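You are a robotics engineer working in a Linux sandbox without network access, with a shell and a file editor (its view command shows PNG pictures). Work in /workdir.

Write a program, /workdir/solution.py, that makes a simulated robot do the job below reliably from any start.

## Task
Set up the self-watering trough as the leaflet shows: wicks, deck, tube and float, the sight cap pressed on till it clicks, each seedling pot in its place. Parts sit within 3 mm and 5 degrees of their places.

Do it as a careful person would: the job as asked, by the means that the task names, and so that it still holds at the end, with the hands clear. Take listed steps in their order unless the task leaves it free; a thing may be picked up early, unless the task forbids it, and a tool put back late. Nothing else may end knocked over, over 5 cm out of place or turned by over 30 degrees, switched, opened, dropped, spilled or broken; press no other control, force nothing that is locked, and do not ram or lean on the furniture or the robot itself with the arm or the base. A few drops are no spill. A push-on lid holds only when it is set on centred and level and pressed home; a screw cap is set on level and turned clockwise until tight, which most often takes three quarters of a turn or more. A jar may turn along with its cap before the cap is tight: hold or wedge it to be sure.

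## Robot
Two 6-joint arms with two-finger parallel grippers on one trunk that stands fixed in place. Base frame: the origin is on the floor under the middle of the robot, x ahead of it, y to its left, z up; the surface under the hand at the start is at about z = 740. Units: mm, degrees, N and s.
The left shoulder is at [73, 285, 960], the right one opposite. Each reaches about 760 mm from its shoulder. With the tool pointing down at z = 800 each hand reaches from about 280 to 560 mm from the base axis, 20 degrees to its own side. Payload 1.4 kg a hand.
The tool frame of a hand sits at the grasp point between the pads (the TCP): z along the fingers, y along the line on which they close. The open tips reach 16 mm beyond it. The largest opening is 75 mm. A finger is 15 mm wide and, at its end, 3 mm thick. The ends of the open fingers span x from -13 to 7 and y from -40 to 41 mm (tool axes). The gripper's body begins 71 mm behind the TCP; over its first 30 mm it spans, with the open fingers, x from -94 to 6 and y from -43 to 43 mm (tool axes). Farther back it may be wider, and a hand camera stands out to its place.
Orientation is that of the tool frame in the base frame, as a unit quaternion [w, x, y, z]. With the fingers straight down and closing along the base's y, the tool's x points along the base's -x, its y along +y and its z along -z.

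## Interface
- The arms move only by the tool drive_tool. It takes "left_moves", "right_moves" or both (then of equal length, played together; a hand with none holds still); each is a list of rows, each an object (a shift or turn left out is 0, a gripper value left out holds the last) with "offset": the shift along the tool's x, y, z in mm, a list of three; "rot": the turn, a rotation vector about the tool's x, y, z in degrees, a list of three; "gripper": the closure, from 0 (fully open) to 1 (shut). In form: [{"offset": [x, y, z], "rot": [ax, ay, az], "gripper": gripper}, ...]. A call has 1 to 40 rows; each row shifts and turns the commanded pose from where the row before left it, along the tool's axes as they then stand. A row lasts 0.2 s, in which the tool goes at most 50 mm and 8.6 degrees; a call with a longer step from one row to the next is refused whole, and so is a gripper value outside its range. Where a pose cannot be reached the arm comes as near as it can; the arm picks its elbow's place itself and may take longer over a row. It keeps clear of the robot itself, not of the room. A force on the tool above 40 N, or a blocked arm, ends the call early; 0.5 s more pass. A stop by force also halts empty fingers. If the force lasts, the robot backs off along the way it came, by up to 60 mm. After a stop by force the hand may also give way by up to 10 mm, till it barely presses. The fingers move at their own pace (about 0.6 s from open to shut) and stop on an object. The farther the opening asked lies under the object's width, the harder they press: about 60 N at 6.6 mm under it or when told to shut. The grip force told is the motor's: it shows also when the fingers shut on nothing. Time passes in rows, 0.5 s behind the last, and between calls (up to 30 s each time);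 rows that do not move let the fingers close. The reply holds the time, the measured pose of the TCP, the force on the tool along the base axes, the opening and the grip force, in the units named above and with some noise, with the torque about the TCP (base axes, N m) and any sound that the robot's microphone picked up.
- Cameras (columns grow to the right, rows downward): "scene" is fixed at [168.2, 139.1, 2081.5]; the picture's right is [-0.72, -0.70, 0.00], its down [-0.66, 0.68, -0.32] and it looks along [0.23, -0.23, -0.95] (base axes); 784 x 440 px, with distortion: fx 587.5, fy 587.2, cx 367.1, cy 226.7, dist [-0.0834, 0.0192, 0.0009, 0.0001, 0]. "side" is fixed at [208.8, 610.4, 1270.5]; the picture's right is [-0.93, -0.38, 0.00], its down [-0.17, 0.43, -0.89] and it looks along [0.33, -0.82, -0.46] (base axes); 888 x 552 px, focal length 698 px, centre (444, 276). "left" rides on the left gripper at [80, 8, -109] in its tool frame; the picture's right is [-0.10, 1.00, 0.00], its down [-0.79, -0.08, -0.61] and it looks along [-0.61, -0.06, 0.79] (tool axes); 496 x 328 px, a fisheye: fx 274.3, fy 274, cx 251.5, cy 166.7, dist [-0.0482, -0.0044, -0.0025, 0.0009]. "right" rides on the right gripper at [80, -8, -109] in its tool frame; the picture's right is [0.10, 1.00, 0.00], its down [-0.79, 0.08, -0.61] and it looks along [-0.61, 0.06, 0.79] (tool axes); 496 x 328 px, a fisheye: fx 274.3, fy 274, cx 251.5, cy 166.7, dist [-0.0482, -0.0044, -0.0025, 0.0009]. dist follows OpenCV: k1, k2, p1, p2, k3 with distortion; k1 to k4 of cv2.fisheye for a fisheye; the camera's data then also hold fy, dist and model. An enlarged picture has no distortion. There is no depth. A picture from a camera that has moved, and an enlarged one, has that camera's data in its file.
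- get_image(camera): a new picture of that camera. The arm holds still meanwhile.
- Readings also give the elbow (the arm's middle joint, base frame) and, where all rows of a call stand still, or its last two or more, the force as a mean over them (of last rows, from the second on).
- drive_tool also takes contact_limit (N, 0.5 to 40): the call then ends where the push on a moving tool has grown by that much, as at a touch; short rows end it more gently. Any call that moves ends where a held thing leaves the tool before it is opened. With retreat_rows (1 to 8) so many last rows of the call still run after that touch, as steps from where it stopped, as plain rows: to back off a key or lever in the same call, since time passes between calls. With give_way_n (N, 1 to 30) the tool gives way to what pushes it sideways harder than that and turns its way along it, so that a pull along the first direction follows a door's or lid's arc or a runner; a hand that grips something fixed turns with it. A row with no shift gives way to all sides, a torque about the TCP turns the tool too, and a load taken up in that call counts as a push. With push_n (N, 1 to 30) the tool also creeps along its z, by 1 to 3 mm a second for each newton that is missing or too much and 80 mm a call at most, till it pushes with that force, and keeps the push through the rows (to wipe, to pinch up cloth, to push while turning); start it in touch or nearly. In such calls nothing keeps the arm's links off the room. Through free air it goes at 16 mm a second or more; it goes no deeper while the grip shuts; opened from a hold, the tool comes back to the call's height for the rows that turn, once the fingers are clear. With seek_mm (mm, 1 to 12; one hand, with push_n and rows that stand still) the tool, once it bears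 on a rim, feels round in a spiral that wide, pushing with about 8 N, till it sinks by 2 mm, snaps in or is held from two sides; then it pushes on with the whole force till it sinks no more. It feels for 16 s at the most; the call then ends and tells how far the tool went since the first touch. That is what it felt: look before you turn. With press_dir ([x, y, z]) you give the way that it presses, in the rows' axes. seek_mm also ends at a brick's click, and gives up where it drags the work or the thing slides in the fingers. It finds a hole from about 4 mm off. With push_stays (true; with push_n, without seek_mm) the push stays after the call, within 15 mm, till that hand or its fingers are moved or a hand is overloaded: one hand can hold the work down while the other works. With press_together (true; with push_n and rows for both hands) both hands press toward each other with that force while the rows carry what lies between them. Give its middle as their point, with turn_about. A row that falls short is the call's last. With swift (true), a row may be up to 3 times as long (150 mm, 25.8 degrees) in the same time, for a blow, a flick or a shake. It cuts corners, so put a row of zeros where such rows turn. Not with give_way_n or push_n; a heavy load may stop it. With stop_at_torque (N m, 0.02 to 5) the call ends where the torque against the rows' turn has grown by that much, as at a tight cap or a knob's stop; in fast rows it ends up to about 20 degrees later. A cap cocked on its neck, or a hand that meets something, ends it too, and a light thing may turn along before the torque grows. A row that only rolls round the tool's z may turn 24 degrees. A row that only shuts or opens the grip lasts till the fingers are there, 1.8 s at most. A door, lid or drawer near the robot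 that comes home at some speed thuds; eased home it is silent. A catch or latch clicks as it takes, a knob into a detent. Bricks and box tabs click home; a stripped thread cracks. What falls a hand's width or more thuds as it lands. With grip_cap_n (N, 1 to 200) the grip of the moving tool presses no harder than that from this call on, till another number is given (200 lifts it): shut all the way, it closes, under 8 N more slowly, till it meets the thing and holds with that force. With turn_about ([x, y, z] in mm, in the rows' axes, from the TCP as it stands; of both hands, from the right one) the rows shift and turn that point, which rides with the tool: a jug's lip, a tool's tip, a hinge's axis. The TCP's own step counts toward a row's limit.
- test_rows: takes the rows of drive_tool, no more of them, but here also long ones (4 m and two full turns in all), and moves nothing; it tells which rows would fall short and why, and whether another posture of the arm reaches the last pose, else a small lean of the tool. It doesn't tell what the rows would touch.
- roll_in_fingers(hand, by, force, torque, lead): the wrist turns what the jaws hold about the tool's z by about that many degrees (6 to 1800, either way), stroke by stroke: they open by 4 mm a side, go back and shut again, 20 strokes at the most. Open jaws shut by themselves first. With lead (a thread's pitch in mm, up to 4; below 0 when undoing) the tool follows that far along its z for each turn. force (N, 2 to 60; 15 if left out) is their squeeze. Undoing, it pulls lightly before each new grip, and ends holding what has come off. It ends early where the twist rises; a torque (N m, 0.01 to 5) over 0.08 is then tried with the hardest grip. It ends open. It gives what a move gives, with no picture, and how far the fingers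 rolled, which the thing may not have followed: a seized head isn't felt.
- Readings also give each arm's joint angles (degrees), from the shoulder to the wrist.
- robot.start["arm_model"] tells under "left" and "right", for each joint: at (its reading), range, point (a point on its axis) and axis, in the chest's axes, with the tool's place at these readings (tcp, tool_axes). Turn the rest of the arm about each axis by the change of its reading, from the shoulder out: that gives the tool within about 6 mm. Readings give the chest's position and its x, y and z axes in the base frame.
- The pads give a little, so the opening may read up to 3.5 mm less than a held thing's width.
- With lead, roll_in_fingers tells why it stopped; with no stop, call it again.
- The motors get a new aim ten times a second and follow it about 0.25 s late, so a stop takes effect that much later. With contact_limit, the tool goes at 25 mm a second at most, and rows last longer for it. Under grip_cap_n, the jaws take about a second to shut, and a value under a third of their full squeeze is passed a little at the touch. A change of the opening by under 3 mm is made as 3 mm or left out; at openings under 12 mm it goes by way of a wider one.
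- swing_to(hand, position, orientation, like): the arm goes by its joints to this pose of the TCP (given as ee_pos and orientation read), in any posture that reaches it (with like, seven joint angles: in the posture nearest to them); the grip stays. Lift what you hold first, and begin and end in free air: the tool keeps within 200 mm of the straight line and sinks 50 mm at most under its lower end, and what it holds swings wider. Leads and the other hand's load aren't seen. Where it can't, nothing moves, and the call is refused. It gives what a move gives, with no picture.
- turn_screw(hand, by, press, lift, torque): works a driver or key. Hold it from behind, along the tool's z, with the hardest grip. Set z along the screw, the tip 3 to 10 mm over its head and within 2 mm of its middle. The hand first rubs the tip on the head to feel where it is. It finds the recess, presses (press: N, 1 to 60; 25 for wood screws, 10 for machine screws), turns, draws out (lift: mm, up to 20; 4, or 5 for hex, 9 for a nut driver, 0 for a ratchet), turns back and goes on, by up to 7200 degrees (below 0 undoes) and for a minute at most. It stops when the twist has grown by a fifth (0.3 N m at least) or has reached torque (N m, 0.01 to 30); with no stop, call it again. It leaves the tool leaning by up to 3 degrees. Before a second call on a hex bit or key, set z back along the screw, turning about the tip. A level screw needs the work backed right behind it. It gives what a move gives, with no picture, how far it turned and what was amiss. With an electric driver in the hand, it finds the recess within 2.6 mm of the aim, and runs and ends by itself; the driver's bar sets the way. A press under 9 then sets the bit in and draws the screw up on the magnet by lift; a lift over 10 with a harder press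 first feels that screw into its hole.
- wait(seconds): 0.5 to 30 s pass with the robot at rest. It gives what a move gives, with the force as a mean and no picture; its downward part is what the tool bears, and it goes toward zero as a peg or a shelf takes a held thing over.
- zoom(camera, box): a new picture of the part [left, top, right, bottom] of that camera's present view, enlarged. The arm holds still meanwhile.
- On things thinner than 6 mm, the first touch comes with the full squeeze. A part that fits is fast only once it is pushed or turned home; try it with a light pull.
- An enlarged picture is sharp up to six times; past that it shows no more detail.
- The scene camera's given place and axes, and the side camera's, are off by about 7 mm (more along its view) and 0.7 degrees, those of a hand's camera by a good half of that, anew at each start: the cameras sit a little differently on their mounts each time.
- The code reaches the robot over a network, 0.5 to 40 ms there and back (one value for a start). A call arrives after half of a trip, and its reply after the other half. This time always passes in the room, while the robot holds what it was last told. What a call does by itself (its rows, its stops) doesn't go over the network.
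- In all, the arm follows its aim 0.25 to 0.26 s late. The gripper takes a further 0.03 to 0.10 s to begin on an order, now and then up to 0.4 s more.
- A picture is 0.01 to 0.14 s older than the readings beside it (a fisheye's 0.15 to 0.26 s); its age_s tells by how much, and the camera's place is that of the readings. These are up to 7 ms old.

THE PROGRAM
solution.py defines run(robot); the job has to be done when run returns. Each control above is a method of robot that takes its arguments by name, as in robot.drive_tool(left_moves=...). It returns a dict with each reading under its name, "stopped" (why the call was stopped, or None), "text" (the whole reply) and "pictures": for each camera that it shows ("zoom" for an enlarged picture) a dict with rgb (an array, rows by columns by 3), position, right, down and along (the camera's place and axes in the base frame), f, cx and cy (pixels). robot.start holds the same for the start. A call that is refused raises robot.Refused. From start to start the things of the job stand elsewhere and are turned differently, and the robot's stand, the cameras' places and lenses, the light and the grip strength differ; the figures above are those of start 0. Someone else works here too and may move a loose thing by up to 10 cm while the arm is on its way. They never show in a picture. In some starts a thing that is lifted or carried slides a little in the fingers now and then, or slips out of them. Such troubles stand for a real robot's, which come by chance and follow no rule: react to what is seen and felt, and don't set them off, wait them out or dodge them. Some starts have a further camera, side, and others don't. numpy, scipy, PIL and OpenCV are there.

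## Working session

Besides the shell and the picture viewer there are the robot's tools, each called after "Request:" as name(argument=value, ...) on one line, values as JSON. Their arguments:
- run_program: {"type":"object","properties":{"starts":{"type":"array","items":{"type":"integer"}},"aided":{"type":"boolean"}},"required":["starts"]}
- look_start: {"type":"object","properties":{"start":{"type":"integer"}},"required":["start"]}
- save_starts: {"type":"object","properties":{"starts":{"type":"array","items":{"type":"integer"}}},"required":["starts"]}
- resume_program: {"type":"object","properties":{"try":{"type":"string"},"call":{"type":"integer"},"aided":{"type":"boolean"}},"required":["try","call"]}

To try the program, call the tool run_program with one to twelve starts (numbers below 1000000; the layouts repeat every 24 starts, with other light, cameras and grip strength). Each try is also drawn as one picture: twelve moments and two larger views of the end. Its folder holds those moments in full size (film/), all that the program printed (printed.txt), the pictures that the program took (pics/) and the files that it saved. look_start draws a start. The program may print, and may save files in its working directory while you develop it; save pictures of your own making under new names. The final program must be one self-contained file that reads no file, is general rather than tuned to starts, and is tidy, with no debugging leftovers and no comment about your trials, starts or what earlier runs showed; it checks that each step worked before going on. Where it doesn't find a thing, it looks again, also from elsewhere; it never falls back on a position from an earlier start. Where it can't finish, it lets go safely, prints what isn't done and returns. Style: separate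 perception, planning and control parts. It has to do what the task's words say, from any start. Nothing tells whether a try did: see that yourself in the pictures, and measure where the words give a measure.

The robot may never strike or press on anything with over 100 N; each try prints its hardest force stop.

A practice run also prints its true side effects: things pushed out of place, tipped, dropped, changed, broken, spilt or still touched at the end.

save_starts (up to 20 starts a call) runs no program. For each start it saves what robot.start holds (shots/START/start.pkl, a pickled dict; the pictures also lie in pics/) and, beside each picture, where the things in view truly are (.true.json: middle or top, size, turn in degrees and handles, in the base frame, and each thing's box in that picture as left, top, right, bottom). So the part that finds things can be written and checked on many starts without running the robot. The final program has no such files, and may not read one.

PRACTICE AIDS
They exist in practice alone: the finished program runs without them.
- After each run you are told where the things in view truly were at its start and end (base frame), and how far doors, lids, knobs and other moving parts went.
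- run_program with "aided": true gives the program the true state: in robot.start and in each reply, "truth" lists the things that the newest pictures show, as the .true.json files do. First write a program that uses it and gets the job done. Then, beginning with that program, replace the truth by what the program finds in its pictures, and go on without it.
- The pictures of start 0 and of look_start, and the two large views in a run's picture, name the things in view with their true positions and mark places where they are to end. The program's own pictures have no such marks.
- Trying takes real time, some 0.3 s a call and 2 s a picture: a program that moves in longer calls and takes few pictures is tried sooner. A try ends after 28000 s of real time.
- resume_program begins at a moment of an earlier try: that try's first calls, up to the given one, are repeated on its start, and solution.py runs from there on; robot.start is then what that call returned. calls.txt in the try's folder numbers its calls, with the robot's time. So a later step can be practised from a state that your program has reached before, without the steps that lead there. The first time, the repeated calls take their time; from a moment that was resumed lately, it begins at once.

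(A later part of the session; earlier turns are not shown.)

Request:
run_program(starts=[15,16,17,18,19,20,21,22,23], aided=true)

```text
start 15: the program ran to its end; ended at 21 s after 27 calls; force stops 0; side effects: none; picture: runs/010_start15/film.png
truly, at the start (base frame, mm): watering trough middle [574.0, -131.0, 771.0], turned -95.0 degrees; clay wick middle [489.0, -196.0, 758.0], turned -80.0 degrees; clay wick middle [350.0, -158.0, 758.0], turned -115.0 degrees; clay wick middle [492.0, -10.0, 758.0], turned -89.0 degrees; pot deck middle [482.0, 161.0, 754.0], turned 156.0 degrees; level tube middle [448.0, -330.0, 775.0], turned -167.0 degrees; level float middle [408.0, -113.0, 789.0], turned -90.0 degrees; pink seedling pot middle [362.0, -277.0, 787.0], turned 146.0 degrees; yellow seedling pot middle [480.0, -66.0, 787.0], turned 87.0 degrees; blue seedling pot middle [462.0, -449.0, 787.0], turned -115.0 degrees; sight cap middle [561.0, -322.0, 755.0], turned -67.0 degrees; valve wheel middle [398.0, -565.0, 753.0], turned -90.0 degrees; parts block middle [408.0, -70.0, 748.0], turned -90.0 degrees; pressure gauge middle [408.0, -650.0, 755.0], turned -65.0 degrees; filter screen middle [488.0, -515.0, 757.0], turned -90.0 degrees; filter bowl middle [583.0, -530.0, 767.0], turned -90.0 degrees
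truly, at the end (base frame, mm): watering trough middle [574.0, -131.0, 771.0], turned -95.0 degrees; clay wick middle [489.0, -196.0, 758.0], turned -80.0 degrees; clay wick middle [350.0, -158.0, 758.0], turned -115.0 degrees; clay wick middle [492.0, -10.0, 758.0], turned -89.0 degrees; pot deck middle [482.0, 161.0, 754.0], turned 156.0 degrees; level tube middle [448.0, -330.0, 775.0], turned -167.0 degrees; level float middle [408.0, -113.0, 789.0], turned -90.0 degrees; pink seedling pot middle [362.0, -277.0, 787.0], turned 146.0 degrees; yellow seedling pot middle [480.0, -66.0, 787.0], turned 87.0 degrees; blue seedling pot middle [462.0, -449.0, 787.0], turned -115.0 degrees; sight cap middle [561.0, -322.0, 755.0], turned -67.0 degrees; valve wheel middle [398.0, -565.0, 753.0], turned -90.0 degrees; pressure gauge middle [408.0, -650.0, 755.0], turned -65.0 degrees; plant carton back bottom flap middle [382.0, 670.0, 751.0], turned to 0.0 degrees (shut 90.0, open 0.0); plant carton right bottom flap middle [386.0, 635.0, 744.0], turned to -0.0 degrees (shut 90.0, open 0.0)
truly, parts that move: plant carton back bottom flap turns from 90 (shut) to 0 (open) degrees: 0 at the start, 0 to 0 on the way, 0 at the end; plant carton right bottom flap turns from 90 (shut) to 0 (open) degrees: -0 at the start, -0 to -0 on the way, -0 at the end

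start 16: the program ran to its end; ended at 23 s after 27 calls; force stops 0; side effects: none; picture: runs/010_start16/film.png
truly, at the start (base frame, mm): watering trough middle [523.0, -150.0, 771.0], turned -87.0 degrees; clay wick middle [231.0, -172.0, 758.0], turned -25.0 degrees; clay wick middle [380.0, -97.0, 758.0], turned 170.0 degrees; clay wick middle [250.0, -220.0, 758.0], turned -100.0 degrees; pot deck middle [405.0, 130.0, 754.0], turned -136.0 degrees; level tube middle [330.0, -303.0, 775.0], turned 180.0 degrees; level float middle [321.0, -168.0, 789.0], turned -92.0 degrees; pink seedling pot middle [416.0, -433.0, 787.0], turned -54.0 degrees; yellow seedling pot middle [544.0, -382.0, 787.0], turned 28.0 degrees; blue seedling pot middle [413.0, -259.0, 787.0], turned 29.0 degrees; sight cap middle [406.0, -181.0, 755.0], turned 123.0 degrees; parts block middle [323.0, -125.0, 748.0], turned -92.0 degrees; address label middle [413.0, 390.0, 815.0], turned -90.0 degrees; filter screen middle [388.0, -565.0, 757.0], turned -90.0 degrees; label feeder middle [439.0, 390.0, 777.0], turned -90.0 degrees; trough leaflet middle [739.0, -178.0, 873.0], turned -89.0 degrees
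truly, at the end (base frame, mm): watering trough middle [523.0, -150.0, 771.0], turned -87.0 degrees; clay wick middle [231.0, -172.0, 758.0], turned -25.0 degrees; clay wick middle [380.0, -97.0, 758.0], turned 170.0 degrees; clay wick middle [250.0, -220.0, 758.0], turned -100.0 degrees; pot deck middle [405.0, 130.0, 754.0], turned -136.0 degrees; level tube middle [330.0, -303.0, 775.0], turned 180.0 degrees; level float middle [321.0, -168.0, 789.0], turned -92.0 degrees; pink seedling pot middle [416.0, -433.0, 787.0], turned -54.0 degrees; yellow seedling pot middle [544.0, -382.0, 787.0], turned 28.0 degrees; blue seedling pot middle [413.0, -259.0, 787.0], turned 29.0 degrees; sight cap middle [406.0, -181.0, 755.0], turned 123.0 degrees; plant carton back bottom flap middle [282.0, 620.0, 751.0], turned to 0.0 degrees (shut 90.0, open 0.0); plant carton right bottom flap middle [286.0, 585.0, 744.0], turned to -0.0 degrees (shut 90.0, open 0.0); valve wheel middle [298.0, -615.0, 753.0], turned -90.0 degrees; pressure gauge middle [308.0, -700.0, 755.0], turned -65.0 degrees; plant carton right wall middle [376.0, 585.0, 744.0], turned to 2.0 degrees (shut 90.0, open 0.0)
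truly, parts that move: plant carton back bottom flap turns from 90 (shut) to 0 (open) degrees: 0 at the start, 0 to 0 on the way, 0 at the end; plant carton right bottom flap turns from 90 (shut) to 0 (open) degrees: -0 at the start, -0 to -0 on the way, -0 at the end; plant carton right wall turns from 90 (shut) to 0 (open) degrees: 2 at the start, 2 to 2 on the way, 2 at the end; plant carton back wall turns from 90 (shut) to 0 (open) degrees: 178 at the start, 178 to 178 on the way, 178 at the end

start 17: the program ran to its end; ended at 21 s after 27 calls; force stops 0; side effects: none; picture: runs/010_start17/film.png
truly, at the start (base frame, mm): watering trough middle [580.0, -103.0, 771.0], turned -95.0 degrees; clay wick middle [480.0, -30.0, 758.0], turned -87.0 degrees; clay wick middle [492.0, -82.0, 758.0], turned 146.0 degrees; clay wick middle [674.0, -178.0, 758.0], turned -100.0 degrees; pot deck middle [509.0, 217.0, 754.0], turned 76.0 degrees; level tube middle [471.0, -155.0, 775.0], turned 101.0 degrees; level float middle [408.0, -113.0, 789.0], turned -90.0 degrees; pink seedling pot middle [582.0, -387.0, 787.0], turned -135.0 degrees; yellow seedling pot middle [485.0, -313.0, 787.0], turned 10.0 degrees; blue seedling pot middle [374.0, -335.0, 787.0], turned 66.0 degrees; sight cap middle [345.0, 35.0, 755.0], turned -56.0 degrees; parts block middle [408.0, -70.0, 748.0], turned -90.0 degrees; valve wheel middle [398.0, -565.0, 753.0], turned -90.0 degrees; pressure gauge middle [408.0, -650.0, 755.0], turned -65.0 degrees; filter screen middle [488.0, -515.0, 757.0], turned -90.0 degrees; filter bowl middle [583.0, -530.0, 767.0], turned -90.0 degrees
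truly, at the end (base frame, mm): watering trough middle [580.0, -103.0, 771.0], turned -95.0 degrees; clay wick middle [480.0, -30.0, 758.0], turned -87.0 degrees; clay wick middle [492.0, -82.0, 758.0], turned 146.0 degrees; clay wick middle [674.0, -178.0, 758.0], turned -100.0 degrees; pot deck middle [509.0, 217.0, 754.0], turned 76.0 degrees; level tube middle [471.0, -155.0, 775.0], turned 101.0 degrees; level float middle [408.0, -113.0, 789.0], turned -90.0 degrees; pink seedling pot middle [582.0, -387.0, 787.0], turned -135.0 degrees; yellow seedling pot middle [485.0, -313.0, 787.0], turned 10.0 degrees; blue seedling pot middle [374.0, -335.0, 787.0], turned 66.0 degrees; sight cap middle [345.0, 35.0, 755.0], turned -56.0 degrees; valve wheel middle [398.0, -565.0, 753.0], turned -90.0 degrees; plant carton back bottom flap middle [382.0, 670.0, 751.0], turned to 0.0 degrees (shut 90.0, open 0.0); plant carton right bottom flap middle [386.0, 635.0, 744.0], turned to -0.0 degrees (shut 90.0, open 0.0); pressure gauge middle [408.0, -650.0, 755.0], turned -65.0 degrees
truly, parts that move: plant carton back bottom flap turns from 90 (shut) to 0 (open) degrees: 0 at the start, 0 to 0 on the way, 0 at the end; plant carton right bottom flap turns from 90 (shut) to 0 (open) degrees: -0 at the start, -0 to -0 on the way, -0 at the end

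start 18: the program ran to its end; ended at 19 s after 27 calls; force stops 0; side effects: none; picture: runs/010_start18/film.png
truly, at the start (base frame, mm): watering trough middle [615.0, -338.0, 771.0], turned -91.0 degrees; clay wick middle [456.0, -266.0, 758.0], turned 141.0 degrees; clay wick middle [621.0, -116.0, 758.0], turned -123.0 degrees; clay wick middle [323.0, -169.0, 758.0], turned -3.0 degrees; pot deck middle [525.0, 66.0, 754.0], turned 43.0 degrees; level tube middle [474.0, -96.0, 775.0], turned -38.0 degrees; level float middle [399.0, -273.0, 789.0], turned -85.0 degrees; pink seedling pot middle [411.0, -439.0, 787.0], turned 30.0 degrees; yellow seedling pot middle [499.0, -508.0, 787.0], turned -170.0 degrees; blue seedling pot middle [581.0, -606.0, 787.0], turned 113.0 degrees; sight cap middle [371.0, -546.0, 755.0], turned -59.0 degrees; address label middle [513.0, 290.0, 815.0], turned -90.0 degrees; plant carton back bottom flap middle [382.0, 520.0, 751.0], turned to 0.0 degrees (shut 90.0, open 0.0); label feeder middle [539.0, 290.0, 777.0], turned -90.0 degrees; plant carton right wall middle [476.0, 485.0, 744.0], turned to 2.0 degrees (shut 90.0, open 0.0); plant carton back wall middle [476.0, 520.0, 751.0], turned to 178.0 degrees (shut 90.0, open 0.0)
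truly, at the end (base frame, mm): watering trough middle [615.0, -338.0, 771.0], turned -91.0 degrees; clay wick middle [456.0, -266.0, 758.0], turned 141.0 degrees; clay wick middle [621.0, -116.0, 758.0], turned -123.0 degrees; clay wick middle [323.0, -169.0, 758.0], turned -3.0 degrees; pot deck middle [525.0, 66.0, 754.0], turned 43.0 degrees; level tube middle [474.0, -96.0, 775.0], turned -38.0 degrees; level float middle [399.0, -273.0, 789.0], turned -85.0 degrees; pink seedling pot middle [411.0, -439.0, 787.0], turned 30.0 degrees; yellow seedling pot middle [499.0, -508.0, 787.0], turned -170.0 degrees; blue seedling pot middle [581.0, -606.0, 787.0], turned 113.0 degrees; sight cap middle [371.0, -546.0, 755.0], turned -59.0 degrees; plant carton back bottom flap middle [382.0, 520.0, 751.0], turned to 0.0 degrees (shut 90.0, open 0.0); plant carton right bottom flap middle [386.0, 485.0, 744.0], turned to -0.0 degrees (shut 90.0, open 0.0); plant carton front bottom flap middle [382.0, 670.0, 742.0], turned to 0.0 degrees (shut 90.0, open 0.0); plant carton left bottom flap middle [386.0, 705.0, 748.0], turned to 0.0 degrees (shut 90.0, open 0.0); valve wheel middle [398.0, -715.0, 753.0], turned -90.0 degrees
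truly, parts that move: plant carton back bottom flap turns from 90 (shut) to 0 (open) degrees: 0 at the start, 0 to 0 on the way, 0 at the end; plant carton right wall turns from 90 (shut) to 0 (open) degrees: 2 at the start, 2 to 2 on the way, 2 at the end; plant carton back wall turns from 90 (shut) to 0 (open) degrees: 178 at the start, 178 to 178 on the way, 178 at the end; plant carton right bottom flap turns from 90 (shut) to 0 (open) degrees: -0 at the start, -0 to -0 on the way, -0 at the end; plant carton front bottom flap turns from 90 (shut) to 0 (open) degrees: 0 at the start, 0 to 0 on the way, 0 at the end; plant carton left bottom flap turns from 90 (shut) to 0 (open) degrees: 0 at the start, 0 to 0 on the way, 0 at the end

start 19: the program ran to its end; ended at 18 s after 27 calls; force stops 0; side effects: none; picture: runs/010_start19/film.png
truly, at the start (base frame, mm): watering trough middle [675.0, -133.0, 771.0], turned 97.0 degrees; clay wick middle [552.0, -255.0, 758.0], turned 4.0 degrees; clay wick middle [453.0, -256.0, 758.0], turned -146.0 degrees; clay wick middle [586.0, 45.0, 758.0], turned -34.0 degrees; pot deck middle [571.0, 164.0, 754.0], turned 3.0 degrees; level tube middle [518.0, 32.0, 775.0], turned 178.0 degrees; level float middle [444.0, -132.0, 789.0], turned -92.0 degrees; pink seedling pot middle [459.0, -358.0, 787.0], turned 10.0 degrees; yellow seedling pot middle [446.0, -458.0, 787.0], turned -127.0 degrees; blue seedling pot middle [554.0, -322.0, 787.0], turned 167.0 degrees; sight cap middle [374.0, -48.0, 755.0], turned 62.0 degrees; address label middle [563.0, 440.0, 815.0], turned -90.0 degrees; valve wheel middle [448.0, -565.0, 753.0], turned -90.0 degrees; parts block middle [445.0,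 -89.0, 748.0], turned -92.0 degrees; filter screen middle [538.0, -515.0, 757.0], turned -90.0 degrees; plant carton right bottom flap middle [436.0, 635.0, 744.0], turned to -0.0 degrees (shut 90.0, open 0.0)
truly, at the end (base frame, mm): watering trough middle [675.0, -133.0, 771.0], turned 97.0 degrees; clay wick middle [552.0, -255.0, 758.0], turned 4.0 degrees; clay wick middle [453.0, -256.0, 758.0], turned -146.0 degrees; clay wick middle [586.0, 45.0, 758.0], turned -34.0 degrees; pot deck middle [571.0, 164.0, 754.0], turned 3.0 degrees; level tube middle [518.0, 32.0, 775.0], turned 178.0 degrees; level float middle [444.0, -132.0, 789.0], turned -92.0 degrees; pink seedling pot middle [459.0, -358.0, 787.0], turned 10.0 degrees; yellow seedling pot middle [446.0, -458.0, 787.0], turned -127.0 degrees; blue seedling pot middle [554.0, -322.0, 787.0], turned 167.0 degrees; sight cap middle [374.0, -48.0, 755.0], turned 62.0 degrees; plant carton right bottom flap middle [436.0, 635.0, 744.0], turned to -0.0 degrees (shut 90.0, open 0.0); plant carton back bottom flap middle [432.0, 670.0, 751.0], turned to 0.0 degrees (shut 90.0, open 0.0)
truly, parts that move: plant carton right bottom flap turns from 90 (shut) to 0 (open) degrees: -0 at the start, -0 to -0 on the way, -0 at the end; plant carton back bottom flap turns from 90 (shut) to 0 (open) degrees: 0 at the start, 0 to 0 on the way, 0 at the end

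start 20: the program ran to its end; ended at 21 s after 27 calls; force stops 0; side effects: none; picture: runs/010_start20/film.png
truly, at the start (base frame, mm): watering trough middle [664.0, -156.0, 771.0], turned -90.0 degrees; clay wick middle [594.0, -330.0, 758.0], turned -98.0 degrees; clay wick middle [557.0, -286.0, 758.0], turned -83.0 degrees; clay wick middle [396.0, -383.0, 758.0], turned 105.0 degrees; pot deck middle [516.0, 127.0, 754.0], turned 120.0 degrees; level tube middle [399.0, -340.0, 775.0], turned 23.0 degrees; level float middle [459.0, -228.0, 789.0], turned -84.0 degrees; pink seedling pot middle [539.0, -118.0, 787.0], turned 166.0 degrees; yellow seedling pot middle [574.0, -208.0, 787.0], turned -84.0 degrees; blue seedling pot middle [473.0, -416.0, 787.0], turned 105.0 degrees; sight cap middle [365.0, -165.0, 755.0], turned 104.0 degrees; valve wheel middle [448.0, -665.0, 753.0], turned -90.0 degrees; parts block middle [454.0, -185.0, 748.0], turned -84.0 degrees; pressure gauge middle [458.0, -750.0, 755.0], turned -65.0 degrees; filter screen middle [538.0, -615.0, 757.0], turned -90.0 degrees; address label middle [563.0, 340.0, 815.0], turned -90.0 degrees
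truly, at the end (base frame, mm): watering trough middle [664.0, -156.0, 771.0], turned -90.0 degrees; clay wick middle [594.0, -330.0, 758.0], turned -98.0 degrees; clay wick middle [557.0, -286.0, 758.0], turned -83.0 degrees; clay wick middle [396.0, -383.0, 758.0], turned 105.0 degrees; pot deck middle [516.0, 127.0, 754.0], turned 120.0 degrees; level tube middle [399.0, -340.0, 775.0], turned 23.0 degrees; level float middle [459.0, -228.0, 789.0], turned -84.0 degrees; pink seedling pot middle [539.0, -118.0, 787.0], turned 166.0 degrees; yellow seedling pot middle [574.0, -208.0, 787.0], turned -84.0 degrees; blue seedling pot middle [473.0, -416.0, 787.0], turned 105.0 degrees; sight cap middle [365.0, -165.0, 755.0], turned 104.0 degrees; plant carton back bottom flap middle [432.0, 570.0, 751.0], turned to 0.0 degrees (shut 90.0, open 0.0); plant carton right bottom flap middle [436.0, 535.0, 744.0], turned to -0.0 degrees (shut 90.0, open 0.0)
truly, parts that move: plant carton back bottom flap turns from 90 (shut) to 0 (open) degrees: 0 at the start, 0 to 0 on the way, 0 at the end; plant carton right bottom flap turns from 90 (shut) to 0 (open) degrees: -0 at the start, -0 to -0 on the way, -0 at the end

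start 21: the program ran to its end; ended at 21 s after 27 calls; force stops 0; side effects: none; picture: runs/010_start21/film.png
truly, at the start (base frame, mm): watering trough middle [588.0, -140.0, 771.0], turned -90.0 degrees; clay wick middle [478.0, -48.0, 758.0], turned 115.0 degrees; clay wick middle [326.0, -171.0, 758.0], turned -164.0 degrees; clay wick middle [573.0, -304.0, 758.0], turned 23.0 degrees; pot deck middle [499.0, 184.0, 754.0], turned 117.0 degrees; level tube middle [681.0, -329.0, 775.0], turned 58.0 degrees; level float middle [383.0, -123.0, 789.0], turned -98.0 degrees; pink seedling pot middle [491.0, -125.0, 787.0], turned 131.0 degrees; yellow seedling pot middle [411.0, -281.0, 787.0], turned 139.0 degrees; blue seedling pot middle [423.0, -519.0, 787.0], turned -42.0 degrees; sight cap middle [669.0, -257.0, 755.0], turned -118.0 degrees; parts block middle [389.0, -80.0, 748.0], turned -98.0 degrees; filter screen middle [488.0, -565.0, 757.0], turned -90.0 degrees; valve wheel middle [398.0, -615.0, 753.0], turned -90.0 degrees
truly, at the end (base frame, mm): watering trough middle [588.0, -140.0, 771.0], turned -90.0 degrees; clay wick middle [478.0, -48.0, 758.0], turned 115.0 degrees; clay wick middle [326.0, -171.0, 758.0], turned -164.0 degrees; clay wick middle [573.0, -304.0, 758.0], turned 23.0 degrees; pot deck middle [499.0, 184.0, 754.0], turned 117.0 degrees; level tube middle [681.0, -329.0, 775.0], turned 58.0 degrees; level float middle [383.0, -123.0, 789.0], turned -98.0 degrees; pink seedling pot middle [491.0, -125.0, 787.0], turned 131.0 degrees; yellow seedling pot middle [411.0, -281.0, 787.0], turned 139.0 degrees; blue seedling pot middle [423.0, -519.0, 787.0], turned -42.0 degrees; sight cap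 middle [669.0, -257.0, 755.0], turned -118.0 degrees; plant carton back bottom flap middle [382.0, 620.0, 751.0], turned to 0.0 degrees (shut 90.0, open 0.0); plant carton right bottom flap middle [386.0, 585.0, 744.0], turned to -0.0 degrees (shut 90.0, open 0.0); valve wheel middle [398.0, -615.0, 753.0], turned -90.0 degrees; pressure gauge middle [408.0, -700.0, 755.0], turned -65.0 degrees
truly, parts that move: plant carton back bottom flap turns from 90 (shut) to 0 (open) degrees: 0 at the start, 0 to 0 on the way, 0 at the end; plant carton right bottom flap turns from 90 (shut) to 0 (open) degrees: -0 at the start, -0 to -0 on the way, -0 at the end

start 22: the program ran to its end; ended at 21 s after 27 calls; force stops 0; side effects: none; picture: runs/010_start22/film.png
truly, at the start (base frame, mm): watering trough middle [488.0, -240.0, 771.0], turned -90.0 degrees; clay wick middle [260.0, -388.0, 758.0], turned 62.0 degrees; clay wick middle [420.0, -227.0, 758.0], turned -177.0 degrees; clay wick middle [219.0, -141.0, 758.0], turned -130.0 degrees; pot deck middle [395.0, 2.0, 754.0], turned -170.0 degrees; level tube middle [260.0, -333.0, 775.0], turned -87.0 degrees; level float middle [355.0, -244.0, 789.0], turned -89.0 degrees; pink seedling pot middle [340.0, -387.0, 787.0], turned 2.0 degrees; yellow seedling pot middle [603.0, -571.0, 787.0], turned -146.0 degrees; blue seedling pot middle [307.0, -504.0, 787.0], turned 108.0 degrees; sight cap middle [575.0, -317.0, 755.0], turned 94.0 degrees; parts block middle [354.0, -201.0, 748.0], turned -89.0 degrees; address label middle [413.0, 290.0, 815.0], turned -90.0 degrees; label feeder middle [439.0, 290.0, 777.0], turned -90.0 degrees; filter screen middle [388.0, -665.0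, 757.0], turned -90.0 degrees
truly, at the end (base frame, mm): watering trough middle [488.0, -240.0, 771.0], turned -90.0 degrees; clay wick middle [260.0, -388.0, 758.0], turned 62.0 degrees; clay wick middle [420.0, -227.0, 758.0], turned -177.0 degrees; clay wick middle [219.0, -141.0, 758.0], turned -130.0 degrees; pot deck middle [395.0, 2.0, 754.0], turned -170.0 degrees; level tube middle [260.0, -333.0, 775.0], turned -87.0 degrees; level float middle [355.0, -244.0, 789.0], turned -89.0 degrees; pink seedling pot middle [340.0, -387.0, 787.0], turned 2.0 degrees; yellow seedling pot middle [603.0, -571.0, 787.0], turned -146.0 degrees; blue seedling pot middle [307.0, -504.0, 787.0], turned 108.0 degrees; sight cap middle [575.0, -317.0, 755.0], turned 94.0 degrees; plant carton back bottom flap middle [282.0, 520.0, 751.0], turned to 0.0 degrees (shut 90.0, open 0.0); plant carton right bottom flap middle [286.0, 485.0, 744.0], turned to -0.0 degrees (shut 90.0, open 0.0); valve wheel middle [298.0, -715.0, 753.0], turned -90.0 degrees; plant carton back wall middle [376.0, 520.0, 751.0], turned to 178.0 degrees (shut 90.0, open 0.0); filter screen middle [388.0, -665.0, 757.0], turned -90.0 degrees
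truly, parts that move: plant carton back bottom flap turns from 90 (shut) to 0 (open) degrees: 0 at the start, 0 to 0 on the way, 0 at the end; plant carton right bottom flap turns from 90 (shut) to 0 (open) degrees: -0 at the start, -0 to -0 on the way, -0 at the end; plant carton back wall turns from 90 (shut) to 0 (open) degrees: 178 at the start, 178 to 178 on the way, 178 at the end; plant carton right wall turns from 90 (shut) to 0 (open) degrees: 2 at the start, 2 to 2 on the way, 2 at the end

start 23: the program ran to its end; ended at 20 s after 27 calls; force stops 0; side effects: none; picture: runs/010_start23/film.png
truly, at the start (base frame, mm): watering trough middle [578.0, -163.0, 771.0], turned 94.0 degrees; clay wick middle [652.0, -141.0, 758.0], turned 115.0 degrees; clay wick middle [353.0, -231.0, 758.0], turned 121.0 degrees; clay wick middle [434.0, -379.0, 758.0], turned 127.0 degrees; pot deck middle [537.0, 92.0, 754.0], turned -14.0 degrees; level tube middle [475.0, -65.0, 775.0], turned -91.0 degrees; level float middle [442.0, -272.0, 789.0], turned -83.0 degrees; pink seedling pot middle [647.0, -377.0, 787.0], turned -180.0 degrees; yellow seedling pot middle [508.0, -532.0, 787.0], turned 25.0 degrees; blue seedling pot middle [559.0, -412.0, 787.0], turned -116.0 degrees; sight cap middle [356.0, -139.0, 755.0], turned -34.0 degrees; parts block middle [436.0, -229.0, 748.0], turned -83.0 degrees; address label middle [513.0, 340.0, 815.0], turned -90.0 degrees
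truly, at the end (base frame, mm): watering trough middle [578.0, -163.0, 771.0], turned 94.0 degrees; clay wick middle [652.0, -141.0, 758.0], turned 115.0 degrees; clay wick middle [353.0, -231.0, 758.0], turned 121.0 degrees; clay wick middle [434.0, -379.0, 758.0], turned 127.0 degrees; pot deck middle [537.0, 92.0, 754.0], turned -14.0 degrees; level tube middle [475.0, -65.0, 775.0], turned -91.0 degrees; level float middle [442.0, -272.0, 789.0], turned -83.0 degrees; pink seedling pot middle [647.0, -377.0, 787.0], turned -180.0 degrees; yellow seedling pot middle [508.0, -532.0, 787.0], turned 25.0 degrees; blue seedling pot middle [559.0, -412.0, 787.0], turned -116.0 degrees; sight cap middle [356.0, -139.0, 755.0], turned -34.0 degrees; plant carton back bottom flap middle [382.0, 570.0, 751.0], turned to 0.0 degrees (shut 90.0, open 0.0); plant carton right bottom flap middle [386.0, 535.0, 744.0], turned to -0.0 degrees (shut 90.0, open 0.0); valve wheel middle [398.0, -665.0, 753.0], turned -90.0 degrees; plant carton front bottom flap middle [382.0, 720.0, 742.0], turned to 0.0 degrees (shut 90.0, open 0.0); plant carton left bottom flap middle [386.0, 755.0, 748.0], turned to 0.0 degrees (shut 90.0, open 0.0)
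truly, parts that move: plant carton back bottom flap turns from 90 (shut) to 0 (open) degrees: 0 at the start, 0 to 0 on the way, 0 at the end; plant carton right bottom flap turns from 90 (shut) to 0 (open) degrees: -0 at the start, -0 to -0 on the way, -0 at the end; plant carton front bottom flap turns from 90 (shut) to 0 (open) degrees: 0 at the start, 0 to 0 on the way, 0 at the end; plant carton left bottom flap turns from 90 (shut) to 0 (open) degrees: 0 at the start, 0 to 0 on the way, 0 at the end
```

```bash
cd /workdir; cat > dev/t9.py <<'E'
from lib import *
ims=[]
D=pickle.load(open(f'/workdir/runs/009_start3/data.pkl','rb'))
for side,g,T,p in D['fingers'][3:]:
    print(side,g,p['f'],p['cx'],p['cy'], np.round(inv(T)@camera_pose(p),2)[:3].tolist())
    ims.append(np.clip(255*(np.asarray(p['rgb'])[:,:,::-1]/255.)**0.55,0,255).astype(np.uint8))
grid(ims,3)
E
cd dev; python3 t9.py
```

```text
right 75.0 573.6 238.4 226.1 [[0.1, -0.79, -0.61, 79.8], [1.0, 0.08, 0.06, -6.24], [-0.0, -0.61, 0.79, -109.34]]
right 40.0 573.6 238.4 226.1 [[0.1, -0.79, -0.61, 79.7], [1.0, 0.08, 0.06, -6.14], [-0.0, -0.61, 0.79, -109.34]]
right 13.9 573.6 238.4 226.1 [[0.1, -0.79, -0.61, 79.69], [1.0, 0.08, 0.06, -6.4], [-0.0, -0.61, 0.79, -109.34]]
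```

View /workdir/v/a.png

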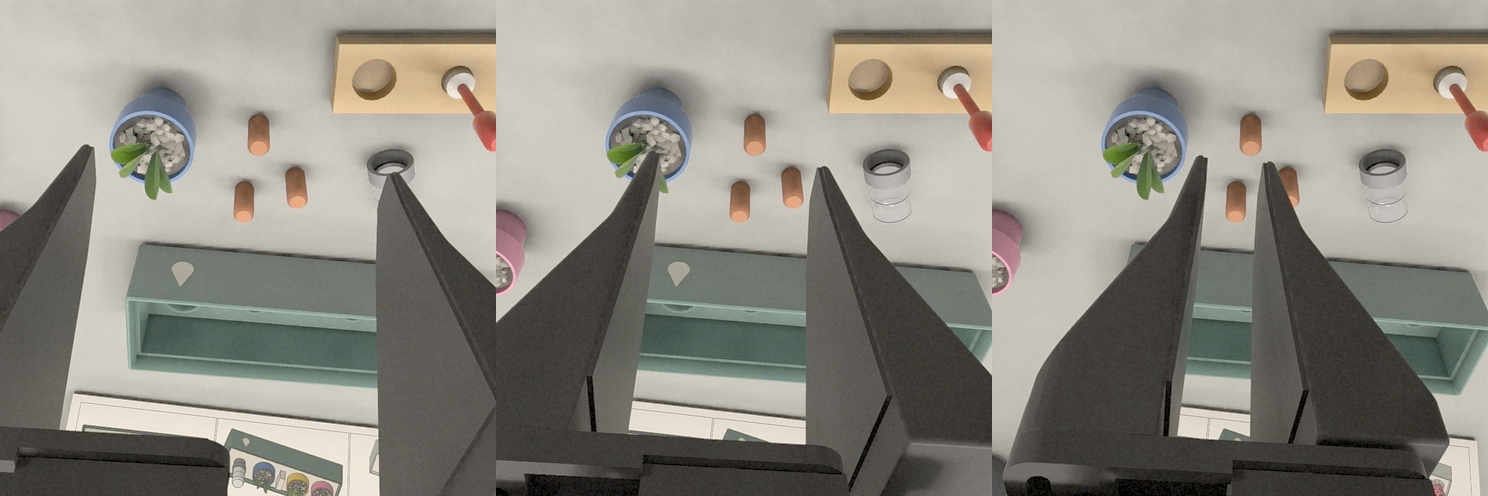

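```bash
cd /workdir/dev; cat > fing.py <<'E'
from lib import *
def fshape(p,gap):
    s=Shape()
    for side in (1,-1):
        f=lambda x,y,z:(x,side*(gap/2+y),z)
        s.line(f(p['ax'],p['y0'],p['az']),f(p['bx'],p['y0'],-22),(0.3,side,-0.3),-LIGHT,2.0) if False else None
        def L(a,b,ins,n):
            a,b=np.array(f(*a),float),np.array(f(*b),float)
            s._add(a+np.outer((np.arange(n)+.5)/n,b-a),unit(b-a),ins,-LIGHT,(0,0,0))
        if gap>30: L((p['ax'],p['y0'],13),(p['bx'],p['y1'],-18),(0,side,0),16)
        L((p['cx'],p['cy'],13),(p['dx'],p['dy'],0),(0,-side,0),8)
        L((p['ex'],p['ey'],-8),(p['fx'],p['fy'],-28),(0,-side,0),12)
        L((p['tx'],0.4,p['tz']),(p['tx'],2.0,p['tz']),(-1,0,-1),4)
        if gap>60: L((4,p['y0'],p['tz2']),(-3,p['y0'],p['tz2']),(0,side,0),4)
    return s
par=dict(ax=-8,bx=-42,y0=0,y1=0,cx=7,cy=3.5,dx=7,dy=7,ex=7,ey=11,fx=7,fy=24,tx=7,tz=16,tz2=16)
if os.path.exists('fing.pkl'): par=pickle.load(open('fing.pkl','rb'))
data=[]
for f in sorted(glob.glob('/workdir/runs/0[01][09]_start*/data.pkl')):
    D=pickle.load(open(f,'rb'))
    for k in (0,3):
        vs=[(g,View(p)) for side,g,T,p in D['fingers'][k:k+3]]
        side,g,T,p=D['fingers'][k]
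        T0=inv(camera_pose(p))@T
        A=adjoint(inv(T0)); C=A@variances((4,4,6),0.45)@A.T
        data.append(dict(name=f.split('/')[3]+side,vs=vs,prior=T0,T=T0,C=C,side=side))
if __name__=='__main__':
    keys=list(par)
    for it in range(8):
        H=np.diag([0.05 if k not in('tx','y0','y1') else 3 for k in keys]); g=np.zeros(len(keys)); fo=[]
        for d in data:
            pi=np.linalg.inv(d['C'])
            if it in(0,3):
                gap,v=d['vs'][1]; d['T']=fit_shape(v,fshape(par,gap),d['prior'],d['C']).pose
            for rep in range(2):
                AA=pi.copy(); AB=np.zeros((6,len(keys))); BB=np.zeros((len(keys),)*2); Ar=pi@twist_between(d['T'],d['prior']); Br=np.zeros(len(keys)); res=[]
                for gap,v in d['vs']:
                    sh=fshape(par,gap); T=d['T']; s=Samples(v,sh,T,()); idx=np.argmin(((s.points[:,None]-sh.edges[None,:,:3])**2).sum(2),1)
                    off,stg=edge_offsets(v,s,8 if it<3 else 3)
                    A=np.einsum('ni,nik->nk',s.normals,s.jacobian)
                    B=np.array([((v.project(apply(T,fshape({**par,k:par[k]+.01},gap).edges[idx,:3]))-s.pixels)*s.normals).sum(1)/.01 for k in keys]).T if rep else np.zeros((len(s),len(keys)))
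                    w=np.clip((stg-.03)/.08,0,1)/(1+(off/(5 if it<3 else 1.5))**2)**2/.5**2*.5
                    AA+=A.T@(A*w[:,None]); AB+=A.T@(B*w[:,None]); BB+=B.T@(B*w[:,None]); Ar+=A.T@(w*off); Br+=B.T@(w*off); res+=list(off)
                d['T']=twisted(d['T'],np.linalg.solve(AA,Ar)); d['AA']=AA
            H+=BB-AB.T@np.linalg.solve(AA,AB); g+=Br-AB.T@np.linalg.solve(AA,Ar); fo.append(np.median(np.abs(res)))
        dp=np.linalg.solve(H,g)
        for k,x in zip(keys,dp): par[k]+=float(np.clip(x,-2,2))
        print(' '.join(f'{k}={par[k]:.2f}' for k in keys),np.round([np.mean(fo),np.max(fo)],2))
    print(np.sqrt(np.diag(np.linalg.inv(H))))
    pickle.dump(par,open('fing.pkl','wb'))
    for side in('left','right'):
        E=np.array([twist_between(inv(d['prior']),inv(d['T'])) for d in data if d['side']==side]); E[:,3:]/=DEG
        print(side,'mean',E.mean(0),'sd',E.std(0))
        M=np.array([inv(d['T'])[:3,3] for d in data if d['side']==side]); print(' true pos',M.mean(0),M.std(0))
        M=np.array([inv(d['prior'])[:3,3] for d in data if d['side']==side]); print(' told pos',M.mean(0),M.std(0))
    print('post sd',np.sqrt(np.diag(np.linalg.inv(data[0]['AA'])))/np.r_[1,1,1,DEG,DEG,DEG])
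    d=data[5]; grid([draw(v,[(fshape(par,g),d['T'],(0,255,255))],gain=1.5) for g,v in d['vs']],3)
E
time python3 fing.py
```

```text
ax=-10.00 bx=-44.00 y0=-0.33 y1=1.48 cx=5.00 cy=2.75 dx=5.00 dy=5.66 ex=5.00 ey=9.00 fx=5.00 fy=22.00 tx=9.00 tz=14.00 tz2=14.00 [2.47 2.95]
ax=-8.00 bx=-42.00 y0=-0.69 y1=1.26 cx=4.64 cy=2.46 dx=6.81 dy=4.35 ex=6.34 ey=7.00 fx=6.57 fy=20.00 tx=7.35 tz=12.00 tz2=12.00 [2.6  3.43]
ax=-6.00 bx=-40.00 y0=-0.79 y1=1.25 cx=2.64 cy=1.37 dx=4.81 dy=4.44 ex=4.34 ey=5.00 fx=4.57 fy=18.00 tx=8.49 tz=10.00 tz2=10.00 [2.28 3.53]
ax=-6.07 bx=-38.00 y0=-0.46 y1=1.08 cx=3.16 cy=0.74 dx=5.47 dy=3.90 ex=5.77 ey=3.15 fx=4.57 fy=17.10 tx=8.94 tz=8.40 tz2=9.16 [1.31 1.88]
ax=-6.89 bx=-36.00 y0=-0.22 y1=1.04 cx=3.98 cy=0.20 dx=5.80 dy=3.74 ex=7.62 ey=1.47 fx=4.25 fy=16.88 tx=9.29 tz=7.89 tz2=7.90 [1.41 1.8 ]
ax=-6.56 bx=-34.77 y0=-0.18 y1=1.05 cx=4.84 cy=-0.05 dx=6.32 dy=3.65 ex=9.62 ey=0.32 fx=3.56 fy=17.38 tx=9.42 tz=8.29 tz2=7.29 [1.18 1.79]
ax=-5.88 bx=-34.03 y0=-0.18 y1=1.06 cx=5.88 cy=-0.24 dx=6.78 dy=3.87 ex=11.09 ey=-0.03 fx=3.01 fy=18.22 tx=9.20 tz=9.57 tz2=7.05 [1.13 2.  ]
ax=-5.90 bx=-34.12 y0=-0.17 y1=1.07 cx=5.95 cy=0.13 dx=7.51 dy=3.59 ex=11.70 ey=0.06 fx=1.57 fy=19.73 tx=9.03 tz=10.03 tz2=6.98 [1.48 1.96]
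[0.92 0.93 0.04 0.04 0.54 0.3  0.55 0.3  0.67 0.7  0.7  0.73 0.48 0.98 0.9 ]
left mean [-0.4   1.34  0.28  0.38 -0.01 -0.04] sd [2.66 2.31 5.43 0.17 0.14 0.27]
 true pos [  79.34    7.34 -110.41] [3.63 2.71 4.25]
 told pos [  80.52    7.86 -109.81] [0.79 0.8  0.18]
right mean [ 0.17  0.16 -1.02  0.13 -0.03  0.06] sd [2.13 2.74 4.54 0.3  0.17 0.26]
 true pos [  80.31   -7.54 -110.12] [3.42 2.15 4.02]
 told pos [  79.79   -7.66 -109.21] [0.72 0.78 0.13]
post sd [0.1  0.06 0.16 0.12 0.21 0.13]
real	0m14.666s
user	0m12.663s
sys	0m2.152s
```

```bash
cd /workdir/dev; rm fing.pkl; cat > t9.py <<'E'
from lib import *
from common import ortho
ims=[]
for s in (3,7):
  D=pickle.load(open(f'/workdir/runs/009_start{s}/data.pkl','rb'))
  for k in (3,4,5):
    side,g,T,p=D['fingers'][k]
    M=inv(T)@camera_pose(p); q=dict(p); q['position']=M[:3,3]; q['right'],q['down'],q['along']=M[:3,:3].T; q['rgb']=np.asarray(p['rgb'])
    if k==3: ims.append(ortho(q,(0,g/2,0),(1,0,0),(0,0,1),(-60,20),(-50,25),5,gain=2.))
    if k==5: ims.append(ortho(q,(7,0,0),(0,1,0),(0,0,1),(-50,50),(-50,25),5,gain=2.))
    if k==4: ims.append(ortho(q,(7,0,0),(0,1,0),(0,0,1),(-50,50),(-50,25),5,gain=2.))
grid(ims,3)
E
python3 t9.py
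```

```text
(no output)
```

View /workdir/v/a.png

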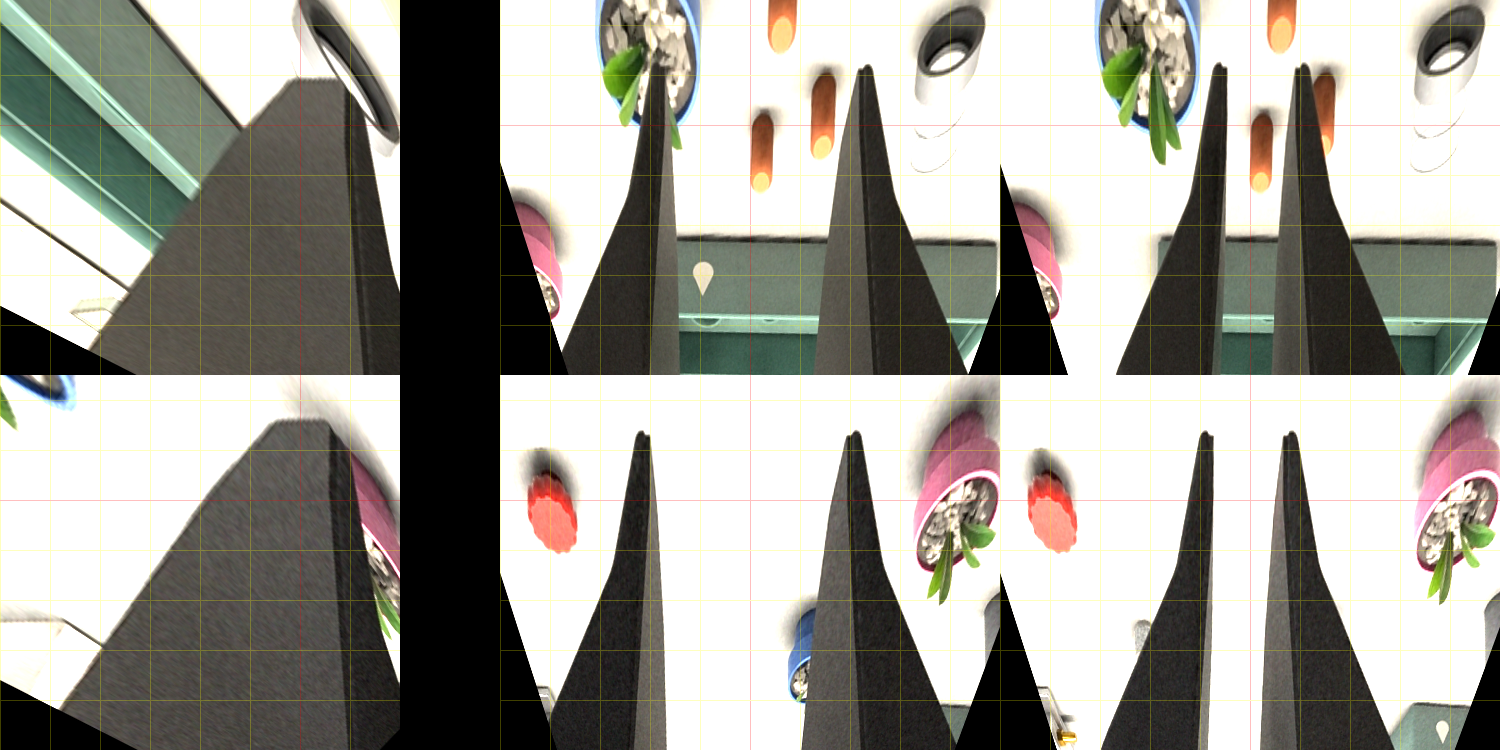

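```bash
cd /workdir/dev; python3 - <<'E'
s=open('fing.py').read()
a=s.index("        if gap>30"); b=s.index("    return s")
s=s[:a]+'''        if gap>30: L((p['ax'],p['y0'],-1),(p['bx'],p['y1'],-30),(0,side,0),16); L((p['gx'],p['y0'],14),(p['hx'],p['y0'],6),(0,side,0),4)
        L((p['cx'],p['cy'],12),(p['dx'],p['dy'],-10),(0,-side,0),12)
        L((p['ex'],p['ey'],-19),(p['fx'],p['fy'],-40),(0,-side,0),12)
        L((p['tx'],0.3,p['tz']),(p['tx'],1.5,p['tz']),(-1,0,-1),4)
        if gap>60: L((4,p['y0'],p['tz2']),(-3,p['y0'],p['tz2']),(0,side,0),4)
'''+s[b:]
s=s.replace("par=dict(ax=-8,bx=-42,y0=0,y1=0,cx=7,cy=3.5,dx=7,dy=7,ex=7,ey=11,fx=7,fy=24,tx=7,tz=16,tz2=16)","par=dict(ax=-20,bx=-39.5,gx=-7,hx=-14.5,y0=0,y1=0,cx=6,cy=2.4,dx=6,dy=5.4,ex=7,ey=8,fx=9,fy=16,tx=5,tz=16,tz2=16)")
open('fing.py','w').write(s)
E
time python3 fing.py
```

```text
ax=-19.82 bx=-41.50 gx=-7.06 hx=-14.22 y0=0.20 y1=1.77 cx=5.44 cy=3.17 dx=5.53 dy=7.00 ex=5.81 ey=10.00 fx=7.00 fy=18.00 tx=5.48 tz=14.48 tz2=15.24 [1.74 2.06]
ax=-18.44 bx=-43.50 gx=-5.06 hx=-12.22 y0=0.13 y1=1.90 cx=5.63 cy=2.96 dx=5.64 dy=6.89 ex=5.86 ey=9.51 fx=5.93 fy=18.31 tx=5.90 tz=12.48 tz2=13.40 [0.38 0.51]
ax=-17.97 bx=-44.08 gx=-4.40 hx=-11.79 y0=0.12 y1=1.89 cx=5.79 cy=2.92 dx=5.80 dy=6.85 ex=6.10 ey=9.37 fx=6.10 fy=18.21 tx=6.27 tz=11.83 tz2=13.20 [0.2  0.32]
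ax=-17.77 bx=-43.99 gx=-4.00 hx=-11.67 y0=0.12 y1=1.90 cx=6.00 cy=2.91 dx=5.95 dy=6.88 ex=6.29 ey=9.37 fx=6.24 fy=18.26 tx=6.52 tz=11.76 tz2=13.22 [0.14 0.23]
ax=-17.63 bx=-43.84 gx=-3.75 hx=-11.55 y0=0.12 y1=1.90 cx=6.13 cy=2.91 dx=6.07 dy=6.88 ex=6.41 ey=9.36 fx=6.35 fy=18.26 tx=6.70 tz=11.69 tz2=13.19 [0.14 0.27]
ax=-17.51 bx=-43.73 gx=-3.58 hx=-11.43 y0=0.12 y1=1.90 cx=6.23 cy=2.90 dx=6.17 dy=6.87 ex=6.51 ey=9.35 fx=6.44 fy=18.25 tx=6.83 tz=11.62 tz2=13.16 [0.14 0.25]
ax=-17.43 bx=-43.66 gx=-3.46 hx=-11.37 y0=0.12 y1=1.90 cx=6.29 cy=2.90 dx=6.23 dy=6.87 ex=6.57 ey=9.35 fx=6.51 fy=18.24 tx=6.92 tz=11.57 tz2=13.15 [0.13 0.24]
ax=-17.38 bx=-43.61 gx=-3.39 hx=-11.32 y0=0.12 y1=1.90 cx=6.34 cy=2.90 dx=6.28 dy=6.86 ex=6.62 ey=9.34 fx=6.56 fy=18.24 tx=6.99 tz=11.52 tz2=13.14 [0.13 0.23]
[0.57 0.65 0.7  0.7  0.02 0.04 0.46 0.08 0.46 0.08 0.46 0.18 0.46 0.18 0.45 0.6  0.44]
left mean [-0.29  1.18 -0.83  0.01 -0.05 -0.03] sd [2.8  2.5  5.4  0.24 0.21 0.29]
 true pos [  80.13    7.53 -111.19] [3.8  2.81 4.16]
 told pos [  80.52    7.86 -109.81] [0.79 0.8  0.18]
right mean [ 0.15  0.37 -2.62 -0.07 -0.04  0.08] sd [2.11 2.62 4.35 0.2  0.19 0.27]
 true pos [  81.12   -7.64 -111.52] [3.22 2.09 3.84]
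 told pos [  79.79   -7.66 -109.21] [0.72 0.78 0.13]
post sd [0.05 0.02 0.09 0.04 0.07 0.05]
real	0m16.023s
user	0m14.381s
sys	0m1.798s
```

```bash
cd /workdir; python3 - <<'E'
s=open('src/b_parts.py').read()
a=s.index("def finger_points")
s=s[:a]+'''def finger_outline(gap):
    """The fingers' dark outline as the hand's camera sees it, in the tool frame."""
    lines = [((5.84, 2.9, 14.5), (5.78, 6.86, -7.5), (0, -1, 0), 0), ((6.12, 9.34, -16.5), (6.06, 18.24, -37.5), (0, -1, 0), 0),
             ((6.5, 0.3, 14.0), (6.5, 1.5, 14.0), (-1, 0, -1), 0), ((-17.9, 0.12, 1.5), (-44.1, 1.9, -27.5), (0, 1, 0), 30),
             ((-5.4, 0.12, 15.0), (-11.8, 0.12, 8.5), (0, 1, 0), 30), ((3.5, 0.12, 15.6), (-3.5, 0.12, 15.6), (0, 1, 0), 60)]
    s = Shape()
    for side, (a, b, inside, least_gap) in itertools.product((1, -1), lines):
        if gap > least_gap:
            ends = (np.array([a, b]) + (0, gap / 2, 0)) * (1, side, 1)
            s.line(*ends, np.array(inside) * (1, side, 1), -LIGHT, min(2.0, np.linalg.norm(ends[1] - ends[0]) / 4))
    return s


def finger_points(gap, side):
    """Corners of one finger's convex pieces in the tool frame."""
    levels = [(16, -5, 2.6), (1.5, -18, 5.3), (-12, -30, 7.6), (-37.5, -53, 18.3), (-56, -70, 26)]
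    pieces = [[(x, y, z) for z, back, thick in part for x in (6.3, back) for y in (0, thick)]
              for part in (levels[:3], levels[2:])]
    return [(np.array(piece, float) + (0, gap / 2, 0)) * (1, side, 1) for piece in pieces]


def hand_shape(gap):
    s = Shape().bound((-40, 0, -60), 150)
    for side in (1, -1):
        for piece in finger_points(gap, side):
            s.solid(hull(piece))
    return s.solid(box((-94, 8), (-46, 46), (-101, -56)))


'''
open('src/b_parts.py','w').write(s)
s=open('src/d_belief.py').read()
s=s.replace("variances((4, 4, 6), 0.45) if tool","variances((3, 3, 5.5), 0.3) if tool")
open('src/d_belief.py','w').write(s)
E
cat > dev/e_look.py <<'E'
def goto(h,T):
    q,sl=h.arm.solve(T); q0=h.tool.q+h.tool.error
    if sl<0: P('unreach',T[:3,3],sl); return False
    n=max(2,int(np.abs(q-q0).max()/6)); ok=h.follow([q0+(q-q0)*k/n for k in range(1,n+1)]); h.settle(T,1.5,1); return ok
def run(robot):
    b=Belief(); hands={s:Hand(robot,s,b) for s in('left','right')}; side=Camera(robot,'side',b)
    D={'start':robot.start,'looks':[],'grip':[]}
    things={}
    for t in robot.start['truth']: things[t['name']+str(t['centre'])]=t
    for h in hands.values():
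        for g in (40,75):
            h.open(g); v=h.camera.zoom(np.array([150,80]),np.array([360,270]))
            f=fit_shape(v,finger_outline(h.gap),*b.expect(h.camera,h.tool)); b.update(h.camera,h.tool,f)
            P(h.side,g,f.found,f.count,twist_between(h.camera.mount,h.camera.local)/np.r_[1,1,1,DEG,DEG,DEG])
    def look(h,t,az,tilt,z=868,back=0):
        c=np.array(t['centre'],float); az=az+heading(c-h.arm.base)
        R=tool_rotation(az,tilt); p=c-R[:,2]*(z-c[2])/abs(R[2,2])-direction(az)*back
        if not goto(h,frame(R,p)): return
        s=np.array(t['size'],float); v=h.camera.look_at(c[None],min(s.max()/2+14,150))
        D['looks'].append(dict(t=t,view=dict(rgb=v.rgb,f=v.f,cx=v.centre[0]+.5,cy=v.centre[1]+.5,position=v.told[:3,3],right=v.told[:3,0],down=v.told[:3,1],along=v.told[:3,2]),cam=h.camera.pose,tool=h.pose,gap=h.gap,q=h.tool.q,side=h.side))
    h=hands['left']
    for t in things.values():
        if t['name']=='pot deck':
            for az,tilt,back in((0,15,10),(-50,10,20),(50,10,20),(0,35,0)): look(h,t,az,tilt,back=back)
    park(h)
    h=hands['right']; seen=set()
    for t in things.values():
        if t['name'] in seen or not any(k in t['name'] for k in('wick','tube','float','seedling','cap','watering','block')): continue
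        if t['name']=='clay wick' and t['centre'][0]<400: continue
        seen.add(t['name'])
        for az,tilt in(((0,15),(-45,5),(45,0),(10,35)) if 'cap' in t['name'] or 'float' in t['name'] else ((-25,10),(20,30))): look(h,t,az,tilt,z=880 if 'float' in t['name'] or 'pot' in t['name'] else 868)
    if robot.start['truth'][0]['centre'][0]==565:
      for az,g in ((22,75),(22,20),(-68,75),(-68,20),(100,75),(-20,75)):
        if goto(h,frame(tool_rotation(az,15),(430,-170,900))):
            h.open(g); v=side.look_at(apply(h.pose,[(-10,0,-85)]),135)
            D['grip'].append(dict(rgb=v.rgb,f=v.f,centre=v.centre,cam=v.told,tool=h.pose,gap=h.gap,q=h.tool.q))
    _pk.dump(D,open('data.pkl','wb'))
E
python3 dev/build.py dev/rec.py dev/e_look.py; python3 -c "
import sys; sys.path.insert(0,'dev')
from common import *
print(truth(0)[0]); print([t for t in truth(0) if 'cap' in t['name']])"
```

```text
{'name': 'watering trough', 'centre': [565.0, -209.0, 771.0], 'size': [270.0, 80.0, 62.0], 'yaw': 99.0, 'tilt': 0, 'foot_top_z': [740.0, 802.0], 'box': [86, 178, 227, 245]}
[{'name': 'sight cap', 'centre': [434.0, -324.0, 755.0], 'size': [30.0, 30.0, 50.0], 'yaw': -20.0, 'tilt': 92, 'foot_top_z': [738.0, 771.0], 'box': [70, 146, 88, 174]}]
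```

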